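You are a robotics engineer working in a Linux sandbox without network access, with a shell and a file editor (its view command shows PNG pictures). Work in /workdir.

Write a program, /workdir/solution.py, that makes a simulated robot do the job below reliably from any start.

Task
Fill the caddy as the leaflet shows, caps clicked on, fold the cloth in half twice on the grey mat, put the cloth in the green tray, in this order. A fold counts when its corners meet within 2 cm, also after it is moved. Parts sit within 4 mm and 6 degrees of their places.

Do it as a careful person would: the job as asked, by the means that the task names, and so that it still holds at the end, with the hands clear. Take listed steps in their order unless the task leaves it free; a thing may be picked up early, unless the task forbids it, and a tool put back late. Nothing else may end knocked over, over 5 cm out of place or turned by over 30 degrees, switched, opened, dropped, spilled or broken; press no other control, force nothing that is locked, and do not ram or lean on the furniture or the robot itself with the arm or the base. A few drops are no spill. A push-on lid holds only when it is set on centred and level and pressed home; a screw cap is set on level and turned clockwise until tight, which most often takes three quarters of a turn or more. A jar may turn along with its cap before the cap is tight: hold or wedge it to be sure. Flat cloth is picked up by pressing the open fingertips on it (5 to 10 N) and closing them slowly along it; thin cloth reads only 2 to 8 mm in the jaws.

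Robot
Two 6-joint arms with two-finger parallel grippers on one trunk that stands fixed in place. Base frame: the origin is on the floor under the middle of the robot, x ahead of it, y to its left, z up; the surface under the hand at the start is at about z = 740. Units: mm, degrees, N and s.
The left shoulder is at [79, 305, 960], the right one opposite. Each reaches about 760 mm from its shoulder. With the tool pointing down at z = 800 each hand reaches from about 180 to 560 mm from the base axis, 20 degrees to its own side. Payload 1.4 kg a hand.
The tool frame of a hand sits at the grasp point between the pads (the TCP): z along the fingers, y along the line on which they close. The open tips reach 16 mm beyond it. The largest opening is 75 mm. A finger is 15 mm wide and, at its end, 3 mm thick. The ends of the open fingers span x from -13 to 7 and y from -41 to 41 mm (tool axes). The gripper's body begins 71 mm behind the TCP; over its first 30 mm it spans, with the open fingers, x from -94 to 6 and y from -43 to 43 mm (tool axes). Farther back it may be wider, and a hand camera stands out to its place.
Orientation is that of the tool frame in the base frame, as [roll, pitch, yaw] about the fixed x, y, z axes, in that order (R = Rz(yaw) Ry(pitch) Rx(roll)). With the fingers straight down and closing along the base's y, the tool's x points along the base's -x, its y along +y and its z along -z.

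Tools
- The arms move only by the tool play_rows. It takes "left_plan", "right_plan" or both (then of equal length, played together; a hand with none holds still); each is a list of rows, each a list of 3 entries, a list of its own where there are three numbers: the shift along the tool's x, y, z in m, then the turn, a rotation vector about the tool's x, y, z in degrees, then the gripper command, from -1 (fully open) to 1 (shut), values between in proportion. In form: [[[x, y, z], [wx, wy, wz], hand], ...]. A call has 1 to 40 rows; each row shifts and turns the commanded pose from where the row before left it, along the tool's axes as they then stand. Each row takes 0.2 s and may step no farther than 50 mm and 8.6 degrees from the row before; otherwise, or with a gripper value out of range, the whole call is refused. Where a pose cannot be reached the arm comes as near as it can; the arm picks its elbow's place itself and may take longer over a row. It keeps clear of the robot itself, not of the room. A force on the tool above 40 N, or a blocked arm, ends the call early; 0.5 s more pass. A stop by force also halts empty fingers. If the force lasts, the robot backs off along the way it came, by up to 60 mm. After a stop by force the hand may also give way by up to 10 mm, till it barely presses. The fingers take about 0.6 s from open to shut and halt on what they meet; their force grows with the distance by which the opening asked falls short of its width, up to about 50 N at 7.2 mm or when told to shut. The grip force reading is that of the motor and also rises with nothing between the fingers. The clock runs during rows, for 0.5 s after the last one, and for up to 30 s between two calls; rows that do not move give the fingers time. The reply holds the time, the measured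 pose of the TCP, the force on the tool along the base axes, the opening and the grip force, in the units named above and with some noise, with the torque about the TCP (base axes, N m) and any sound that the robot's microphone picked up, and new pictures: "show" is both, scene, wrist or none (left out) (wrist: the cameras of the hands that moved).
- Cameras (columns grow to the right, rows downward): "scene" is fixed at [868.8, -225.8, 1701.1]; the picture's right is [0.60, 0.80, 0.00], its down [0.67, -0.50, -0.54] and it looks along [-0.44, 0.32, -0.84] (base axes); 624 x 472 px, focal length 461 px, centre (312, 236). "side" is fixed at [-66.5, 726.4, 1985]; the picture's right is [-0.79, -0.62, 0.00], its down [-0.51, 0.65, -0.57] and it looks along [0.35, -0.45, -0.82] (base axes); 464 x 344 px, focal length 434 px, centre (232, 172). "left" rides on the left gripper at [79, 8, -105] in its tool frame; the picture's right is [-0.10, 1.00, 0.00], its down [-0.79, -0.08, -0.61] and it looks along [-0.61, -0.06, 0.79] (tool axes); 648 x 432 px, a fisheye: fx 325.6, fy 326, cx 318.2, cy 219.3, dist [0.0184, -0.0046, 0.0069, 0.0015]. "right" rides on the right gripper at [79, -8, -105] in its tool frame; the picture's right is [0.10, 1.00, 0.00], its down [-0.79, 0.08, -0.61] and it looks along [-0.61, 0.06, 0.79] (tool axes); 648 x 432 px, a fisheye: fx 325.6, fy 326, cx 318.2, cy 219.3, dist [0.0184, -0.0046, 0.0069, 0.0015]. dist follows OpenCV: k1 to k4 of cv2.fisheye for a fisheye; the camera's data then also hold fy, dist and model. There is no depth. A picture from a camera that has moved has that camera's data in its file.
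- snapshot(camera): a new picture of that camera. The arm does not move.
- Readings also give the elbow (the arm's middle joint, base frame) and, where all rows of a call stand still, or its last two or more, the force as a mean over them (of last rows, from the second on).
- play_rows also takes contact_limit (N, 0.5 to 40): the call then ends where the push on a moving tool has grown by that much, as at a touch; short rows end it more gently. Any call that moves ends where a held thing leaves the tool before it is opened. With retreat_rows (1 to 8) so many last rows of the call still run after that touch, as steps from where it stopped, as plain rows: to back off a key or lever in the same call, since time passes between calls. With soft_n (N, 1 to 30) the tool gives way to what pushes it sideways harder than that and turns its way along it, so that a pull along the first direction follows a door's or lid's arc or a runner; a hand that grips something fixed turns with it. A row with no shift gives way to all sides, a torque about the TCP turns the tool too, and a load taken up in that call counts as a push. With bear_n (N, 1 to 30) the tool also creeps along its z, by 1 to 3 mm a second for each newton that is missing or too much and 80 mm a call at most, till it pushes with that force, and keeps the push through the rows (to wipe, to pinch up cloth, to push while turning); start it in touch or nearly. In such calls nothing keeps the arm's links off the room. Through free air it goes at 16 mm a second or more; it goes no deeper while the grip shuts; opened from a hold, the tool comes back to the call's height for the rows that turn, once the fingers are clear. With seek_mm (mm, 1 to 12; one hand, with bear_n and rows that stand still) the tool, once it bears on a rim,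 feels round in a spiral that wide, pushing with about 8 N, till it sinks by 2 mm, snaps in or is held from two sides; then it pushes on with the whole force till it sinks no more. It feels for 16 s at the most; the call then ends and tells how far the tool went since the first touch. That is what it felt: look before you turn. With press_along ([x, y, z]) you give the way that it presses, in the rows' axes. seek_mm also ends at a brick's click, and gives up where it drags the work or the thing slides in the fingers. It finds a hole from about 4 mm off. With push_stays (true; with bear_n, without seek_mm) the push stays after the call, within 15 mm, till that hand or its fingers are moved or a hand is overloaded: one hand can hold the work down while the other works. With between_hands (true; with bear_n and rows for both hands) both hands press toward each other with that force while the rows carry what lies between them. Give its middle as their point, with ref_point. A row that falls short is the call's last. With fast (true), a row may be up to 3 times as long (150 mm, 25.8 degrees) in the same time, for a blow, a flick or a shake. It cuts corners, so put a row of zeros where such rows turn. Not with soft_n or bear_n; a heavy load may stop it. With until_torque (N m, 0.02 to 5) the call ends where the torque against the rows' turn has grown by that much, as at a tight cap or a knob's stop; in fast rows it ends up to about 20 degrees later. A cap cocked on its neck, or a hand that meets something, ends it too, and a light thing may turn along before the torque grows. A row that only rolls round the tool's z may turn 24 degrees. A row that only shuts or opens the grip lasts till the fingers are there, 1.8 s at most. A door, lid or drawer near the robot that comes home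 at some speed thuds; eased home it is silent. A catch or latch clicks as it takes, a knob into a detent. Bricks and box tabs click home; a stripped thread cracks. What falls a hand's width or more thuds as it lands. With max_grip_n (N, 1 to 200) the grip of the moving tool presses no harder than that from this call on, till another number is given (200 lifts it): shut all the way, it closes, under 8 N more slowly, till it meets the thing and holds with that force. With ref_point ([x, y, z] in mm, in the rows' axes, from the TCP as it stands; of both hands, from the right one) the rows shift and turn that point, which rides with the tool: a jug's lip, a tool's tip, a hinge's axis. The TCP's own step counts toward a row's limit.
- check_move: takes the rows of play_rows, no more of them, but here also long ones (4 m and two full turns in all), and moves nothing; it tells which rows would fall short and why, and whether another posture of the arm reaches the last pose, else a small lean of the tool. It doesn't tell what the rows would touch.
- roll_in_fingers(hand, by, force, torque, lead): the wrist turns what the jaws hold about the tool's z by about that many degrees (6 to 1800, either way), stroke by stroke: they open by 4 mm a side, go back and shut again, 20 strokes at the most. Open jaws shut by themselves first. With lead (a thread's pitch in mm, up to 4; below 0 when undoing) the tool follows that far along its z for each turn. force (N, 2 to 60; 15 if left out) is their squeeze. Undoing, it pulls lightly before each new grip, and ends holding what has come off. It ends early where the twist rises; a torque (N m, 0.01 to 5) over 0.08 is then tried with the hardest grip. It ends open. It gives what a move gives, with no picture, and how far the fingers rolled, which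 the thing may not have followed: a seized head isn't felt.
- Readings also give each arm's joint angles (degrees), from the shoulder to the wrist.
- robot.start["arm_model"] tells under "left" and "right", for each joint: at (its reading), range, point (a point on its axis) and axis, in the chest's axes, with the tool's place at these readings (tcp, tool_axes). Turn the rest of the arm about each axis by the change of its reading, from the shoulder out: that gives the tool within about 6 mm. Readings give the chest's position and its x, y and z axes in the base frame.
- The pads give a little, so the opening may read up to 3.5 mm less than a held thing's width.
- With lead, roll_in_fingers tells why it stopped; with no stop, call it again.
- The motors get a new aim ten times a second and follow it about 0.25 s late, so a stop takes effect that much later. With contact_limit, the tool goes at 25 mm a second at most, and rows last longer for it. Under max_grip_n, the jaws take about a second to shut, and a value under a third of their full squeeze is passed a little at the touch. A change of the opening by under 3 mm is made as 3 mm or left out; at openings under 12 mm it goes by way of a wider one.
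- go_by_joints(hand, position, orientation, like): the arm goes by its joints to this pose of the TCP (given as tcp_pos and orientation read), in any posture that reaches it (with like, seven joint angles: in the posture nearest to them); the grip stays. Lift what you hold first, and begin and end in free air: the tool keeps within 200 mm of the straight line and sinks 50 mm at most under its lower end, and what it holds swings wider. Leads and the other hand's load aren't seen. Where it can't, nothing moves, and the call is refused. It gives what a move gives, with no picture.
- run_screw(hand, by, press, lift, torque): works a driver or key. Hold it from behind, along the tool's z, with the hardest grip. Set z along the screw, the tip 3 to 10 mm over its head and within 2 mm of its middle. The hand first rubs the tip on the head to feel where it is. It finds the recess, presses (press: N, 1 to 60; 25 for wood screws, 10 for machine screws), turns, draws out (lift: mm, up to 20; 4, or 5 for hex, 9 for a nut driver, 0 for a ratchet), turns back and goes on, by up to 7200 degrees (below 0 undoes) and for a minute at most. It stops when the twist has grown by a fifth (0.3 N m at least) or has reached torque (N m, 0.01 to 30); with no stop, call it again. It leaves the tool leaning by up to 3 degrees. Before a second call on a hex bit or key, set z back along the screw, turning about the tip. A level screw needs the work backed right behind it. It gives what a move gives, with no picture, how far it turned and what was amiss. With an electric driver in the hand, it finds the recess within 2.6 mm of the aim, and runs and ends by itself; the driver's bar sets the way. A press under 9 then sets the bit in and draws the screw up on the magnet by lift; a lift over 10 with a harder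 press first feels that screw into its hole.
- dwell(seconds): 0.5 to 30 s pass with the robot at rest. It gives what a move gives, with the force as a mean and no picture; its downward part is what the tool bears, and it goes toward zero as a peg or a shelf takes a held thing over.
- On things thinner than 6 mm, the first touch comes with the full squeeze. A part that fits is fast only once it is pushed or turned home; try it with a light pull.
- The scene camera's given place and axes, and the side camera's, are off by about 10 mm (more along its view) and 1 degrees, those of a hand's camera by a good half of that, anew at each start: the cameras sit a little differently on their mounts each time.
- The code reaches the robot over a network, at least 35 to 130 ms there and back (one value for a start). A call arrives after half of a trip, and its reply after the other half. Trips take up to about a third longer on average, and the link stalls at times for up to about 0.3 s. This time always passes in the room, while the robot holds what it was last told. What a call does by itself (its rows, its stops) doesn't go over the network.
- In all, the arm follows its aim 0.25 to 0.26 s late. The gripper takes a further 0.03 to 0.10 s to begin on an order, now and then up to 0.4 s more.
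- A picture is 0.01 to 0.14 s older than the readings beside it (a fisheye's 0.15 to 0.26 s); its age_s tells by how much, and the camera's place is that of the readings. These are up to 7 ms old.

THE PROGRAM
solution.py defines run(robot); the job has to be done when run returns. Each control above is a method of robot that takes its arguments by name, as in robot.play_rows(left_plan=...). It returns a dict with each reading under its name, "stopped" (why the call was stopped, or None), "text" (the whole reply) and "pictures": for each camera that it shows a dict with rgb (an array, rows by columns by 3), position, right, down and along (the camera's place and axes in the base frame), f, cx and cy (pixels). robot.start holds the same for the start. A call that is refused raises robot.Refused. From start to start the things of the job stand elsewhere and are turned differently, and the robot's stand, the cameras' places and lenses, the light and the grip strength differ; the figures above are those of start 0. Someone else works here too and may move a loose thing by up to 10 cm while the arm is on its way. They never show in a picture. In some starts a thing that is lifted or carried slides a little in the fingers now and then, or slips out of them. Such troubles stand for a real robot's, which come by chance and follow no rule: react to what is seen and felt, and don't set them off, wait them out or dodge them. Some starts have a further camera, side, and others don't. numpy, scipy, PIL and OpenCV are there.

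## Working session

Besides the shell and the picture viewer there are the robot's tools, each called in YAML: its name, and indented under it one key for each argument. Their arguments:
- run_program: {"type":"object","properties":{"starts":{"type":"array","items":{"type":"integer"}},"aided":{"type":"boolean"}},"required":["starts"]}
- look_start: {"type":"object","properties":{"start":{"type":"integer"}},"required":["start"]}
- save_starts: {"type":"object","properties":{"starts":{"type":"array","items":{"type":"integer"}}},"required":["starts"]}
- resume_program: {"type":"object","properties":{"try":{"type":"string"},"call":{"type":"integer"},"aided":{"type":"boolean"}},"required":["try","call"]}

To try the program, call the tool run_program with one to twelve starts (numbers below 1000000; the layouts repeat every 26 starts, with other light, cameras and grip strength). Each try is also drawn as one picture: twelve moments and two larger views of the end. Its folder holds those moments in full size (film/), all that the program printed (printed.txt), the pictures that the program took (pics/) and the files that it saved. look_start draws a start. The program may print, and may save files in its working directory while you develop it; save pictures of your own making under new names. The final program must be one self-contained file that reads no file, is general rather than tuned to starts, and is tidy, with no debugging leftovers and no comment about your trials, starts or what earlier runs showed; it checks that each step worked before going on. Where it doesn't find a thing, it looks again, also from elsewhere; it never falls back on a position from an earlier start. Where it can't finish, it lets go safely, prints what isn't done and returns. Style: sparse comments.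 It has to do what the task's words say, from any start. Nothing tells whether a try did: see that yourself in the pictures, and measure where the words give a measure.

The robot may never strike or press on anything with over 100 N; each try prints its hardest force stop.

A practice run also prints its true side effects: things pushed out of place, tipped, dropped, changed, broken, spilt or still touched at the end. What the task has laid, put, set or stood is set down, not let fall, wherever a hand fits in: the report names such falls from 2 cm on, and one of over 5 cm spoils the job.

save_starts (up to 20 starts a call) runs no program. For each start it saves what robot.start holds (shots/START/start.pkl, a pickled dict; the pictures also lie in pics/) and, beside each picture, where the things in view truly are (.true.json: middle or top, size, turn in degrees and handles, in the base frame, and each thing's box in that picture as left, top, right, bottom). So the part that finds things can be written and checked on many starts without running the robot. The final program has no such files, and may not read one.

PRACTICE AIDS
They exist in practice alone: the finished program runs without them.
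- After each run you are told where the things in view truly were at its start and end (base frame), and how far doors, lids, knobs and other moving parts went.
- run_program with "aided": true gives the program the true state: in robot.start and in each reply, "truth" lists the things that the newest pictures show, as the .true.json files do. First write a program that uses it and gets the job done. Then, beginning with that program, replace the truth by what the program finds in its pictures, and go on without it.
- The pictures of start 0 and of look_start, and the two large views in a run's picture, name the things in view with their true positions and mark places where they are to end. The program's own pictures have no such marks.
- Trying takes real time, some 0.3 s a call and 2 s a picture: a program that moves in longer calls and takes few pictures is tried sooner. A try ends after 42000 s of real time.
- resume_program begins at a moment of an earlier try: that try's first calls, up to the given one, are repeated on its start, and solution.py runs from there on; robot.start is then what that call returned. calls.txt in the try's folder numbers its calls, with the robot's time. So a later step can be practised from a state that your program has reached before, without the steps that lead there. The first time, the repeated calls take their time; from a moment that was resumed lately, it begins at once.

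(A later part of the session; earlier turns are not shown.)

```bash
cd /workdir && cat > t206.py <<'EOF'
from solution import *
from mont import mont
E={441:((531,236,-93),[564,300,562,257,560,212,558,169,512,266,507,178],88,[687,-453,750,682,-453,747,684,-453,745,685,-453,752],(612,-365,-86,599,-374,-88)),
442:((597,318,61),[539,277,561,315,582,352,604,391,602,284,643,362],-119,[647,-374,755,653,-373,755,654,-371,746,650,-371,756],(589,-276,-92,579,-282,-95)),
443:((685,48,-153),[758,51,718,32,678,11,640,-9,699,78,619,39],-154,[704,-679,751,701,-681,745,707,-676,745,701,-675,754],(654,-588,-84,635,-587,-93)),
444:((616,292,135),[643,225,610,255,579,287,548,318,650,288,585,350],135,[657,-407,748,661,-407,747,658,-405,745,660,-404,755],(602,-321,-103,591,-315,-101)),
445:((557,248,-171),[628,230,583,223,540,215,496,208,580,271,495,261],-171,[736,-419,747,735,-422,747,734,-418,745,736,-418,752],(680,-327,-90,656,-332,-92)),
446:((602,348,131),[623,278,594,311,564,344,535,377,634,340,575,408],-49,[719,-364,753,722,-369,754,721,-367,745,720,-362,753],(662,-274,-88,642,-280,-92)),
447:((531,163,-99),[571,223,564,181,557,137,550,94,514,194,502,107],81,[687,-493,756,698,-498,756,695,-502,754,694,-495,757],(625,-400,-85,612,-416,-89)),
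448:((541,317,68),[489,267,505,308,522,349,539,389,549,284,580,365],67,[575,-433,756,577,-431,755,583,-420,751,579,-427,758],(505,-336,-95,506,-337,-95)),
449:((600,240,-34),[561,302,598,277,635,253,670,228,565,239,637,189],-34,[626,-443,751,626,-445,750,623,-443,745,626,-442,753],(533,-362,-83,536,-363,-85)),
450:((509,365,-87),[536,434,538,389,540,344,542,302,486,393,491,305],-87,[667,-374,754,667,-371,752,671,-362,750,671,-372,758],(582,-289,-89,582,-289,-89))}
S=np.array([HOLES[c] for c in ('black','blue','red','green')]+[POCKET,RING]);ims=[]
for s,(c,p,e,k,t) in E.items():
    d=norm(flat(c[0],c[1],0,c[2]).carry(S)[:,:2]-np.reshape(p,(6,2)));C=np.reshape(k,(4,3)).astype(float)
    print(s,'parts off',d.round(1),'eraser deg',(e-c[2]+90)%180-90,'corners %.1f'%max(norm(a-b) for a in C for b in C),'in tray %.0f'%np.abs(flat(t[3],t[4],0,t[5]).inv().carry(C)[:,:2]).max(),'tray %.0f mm %d deg'%(np.hypot(t[3]-t[0],t[4]-t[1]),t[5]-t[2]))
    ims.append(cv2.resize(cv2.imread('runs/222_start%d/film.png'%s)[600:],(800,250)))
mont(ims,2,'tmp/a.png',1,list(map(str,E)))
EOF
python3 t206.py; cmp solution.py dev/final222.txt && cmp solution.py runs/222_start441/solution.py && echo same; grep -c "#" solution.py; grep -n "#\|open(\|pickle\|imwrite\|truth\|import " solution.py
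```

```text
441 parts off [0.5 0.6 0.5 0.7 2.  2. ] eraser deg 1 corners 7.1 in tray 85 tray 16 mm -2 deg
442 parts off [2.2 1.9 0.6 1.4 0.9 1.1] eraser deg 0 corners 11.8 in tray 86 tray 12 mm -3 deg
443 parts off [0.6 0.8 1.1 0.4 1.  2.7] eraser deg -1 corners 10.9 in tray 90 tray 19 mm -9 deg
444 parts off [1.8 0.4 0.7 0.6 1.2 2.1] eraser deg 0 corners 10.2 in tray 86 tray 13 mm 2 deg
445 parts off [1.7 1.3 0.1 0.5 1.1 3.1] eraser deg 0 corners 7.3 in tray 87 tray 25 mm -2 deg
446 parts off [0.6 0.7 1.3 1.5 1.1 2.2] eraser deg 0 corners 9.5 in tray 86 tray 21 mm -4 deg
447 parts off [0.5 1.  0.5 0.9 1.9 1.2] eraser deg 0 corners 12.2 in tray 87 tray 21 mm -4 deg
448 parts off [0.5 0.2 0.7 1.2 0.6 2.6] eraser deg -1 corners 16.1 in tray 90 tray 1 mm 0 deg
449 parts off [1.1 0.6 0.4 1.5 1.5 2.4] eraser deg 0 corners 8.6 in tray 90 tray 3 mm -2 deg
450 parts off [1.6 0.5 0.6 1.4 2.6 2.3] eraser deg 0 corners 13.3 in tray 88 tray 0 mm 0 deg
same
1
1:from contextlib import contextmanager, suppress
2:from functools import cached_property
3:from itertools import combinations, product
5:import cv2
6:import numpy as np
7:from scipy import sparse
8:from scipy.spatial.transform import Rotation
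2385:            # An upper layer may jut out, but the bottom one can only have been drawn inward.
```

View /workdir/tmp/a.png

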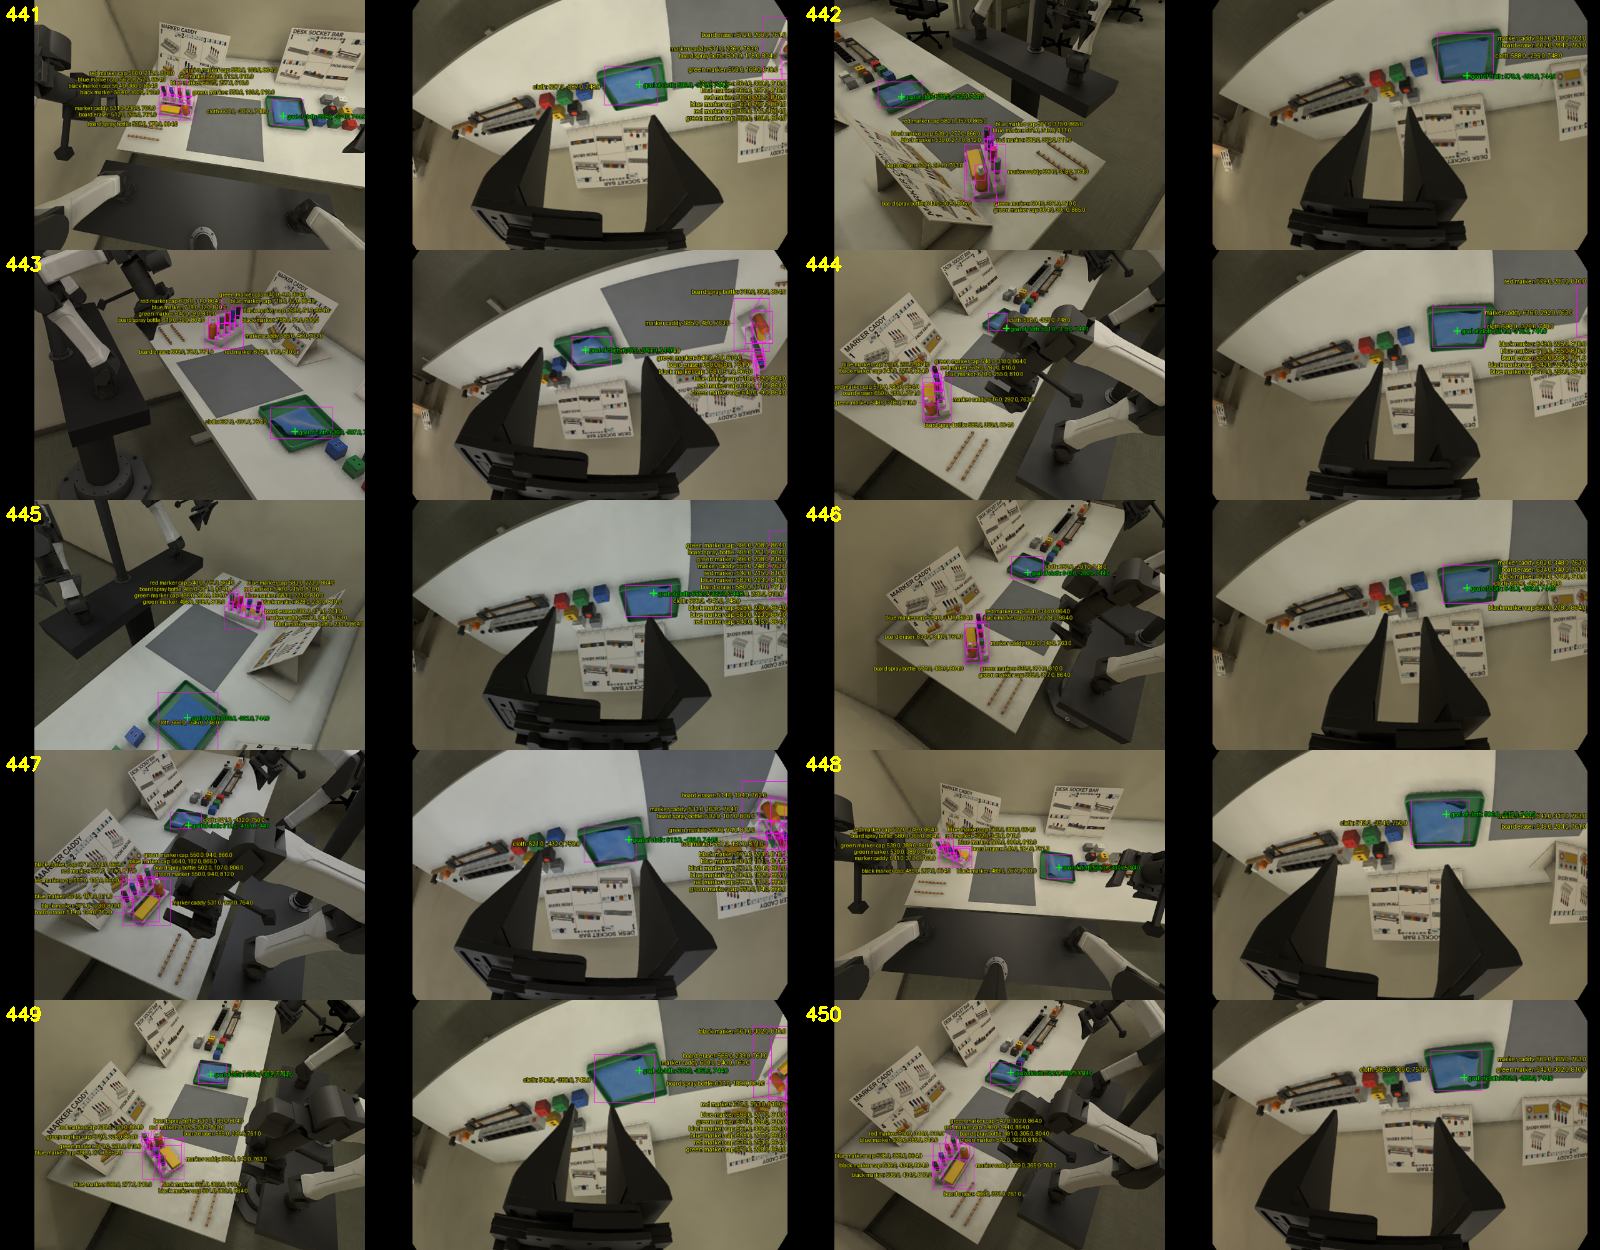

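```bash
cd /workdir && n=$(ls runs/222_start443/pics | grep png | awk -F_ '{print $1}' | sort -n | uniq | tail -12 | tr '\n' ',' | sed 's/,$//'); echo $n; ./pm.sh 4 222_start443:$n
```

```text
811,824,839,842,855,858,872,880,883,895,906,908
```

View /workdir/tmp/a.png

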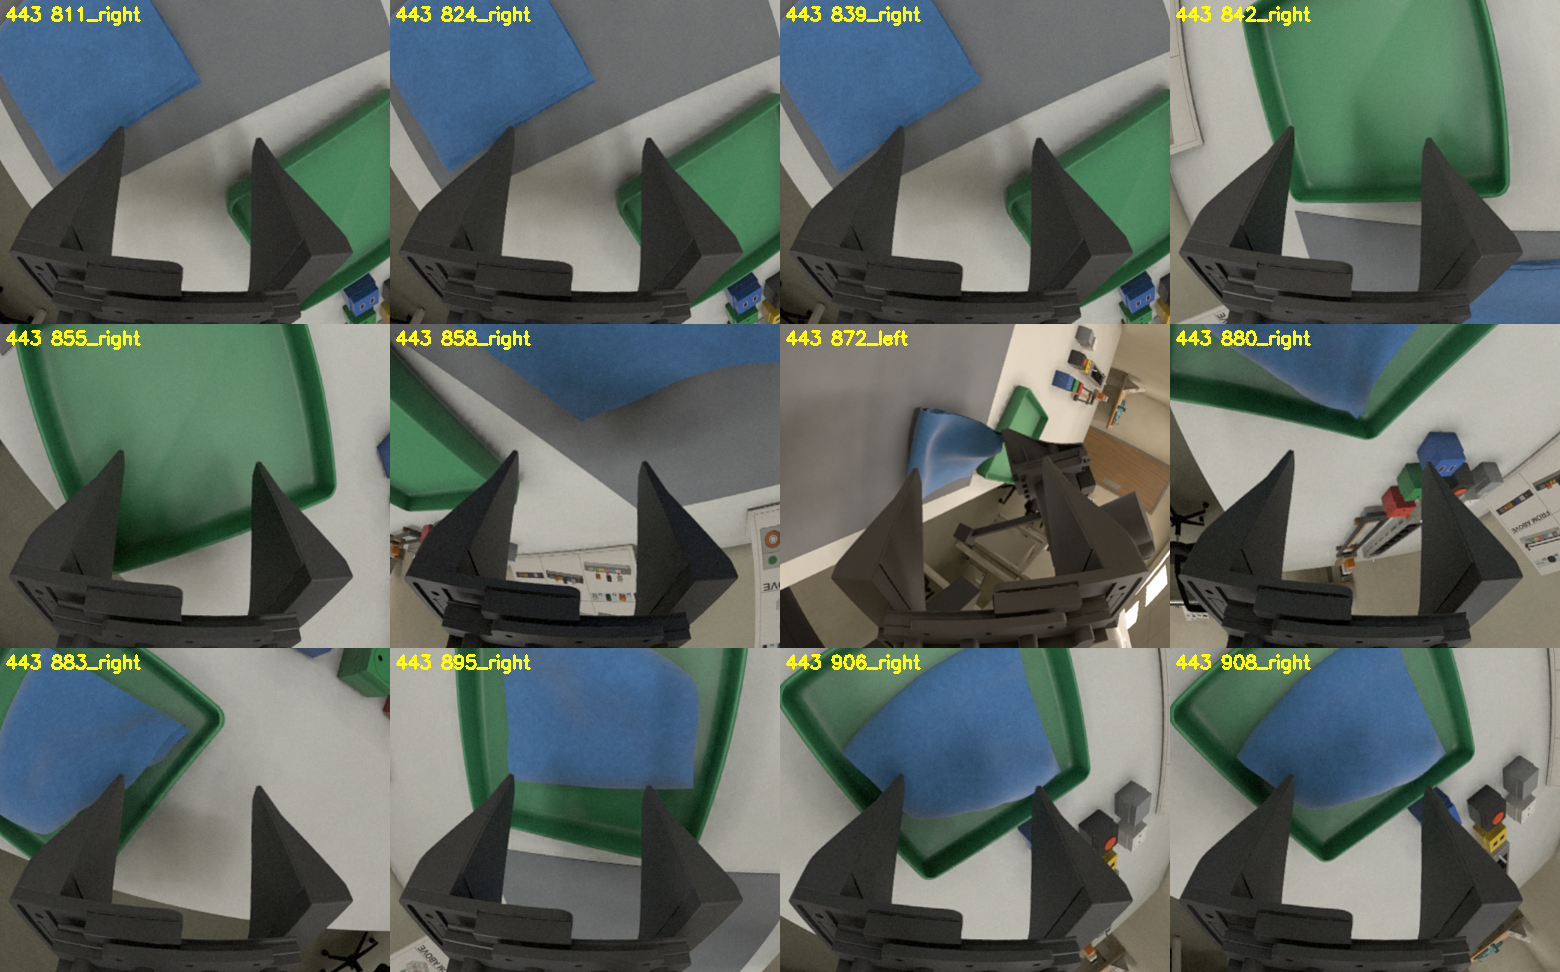

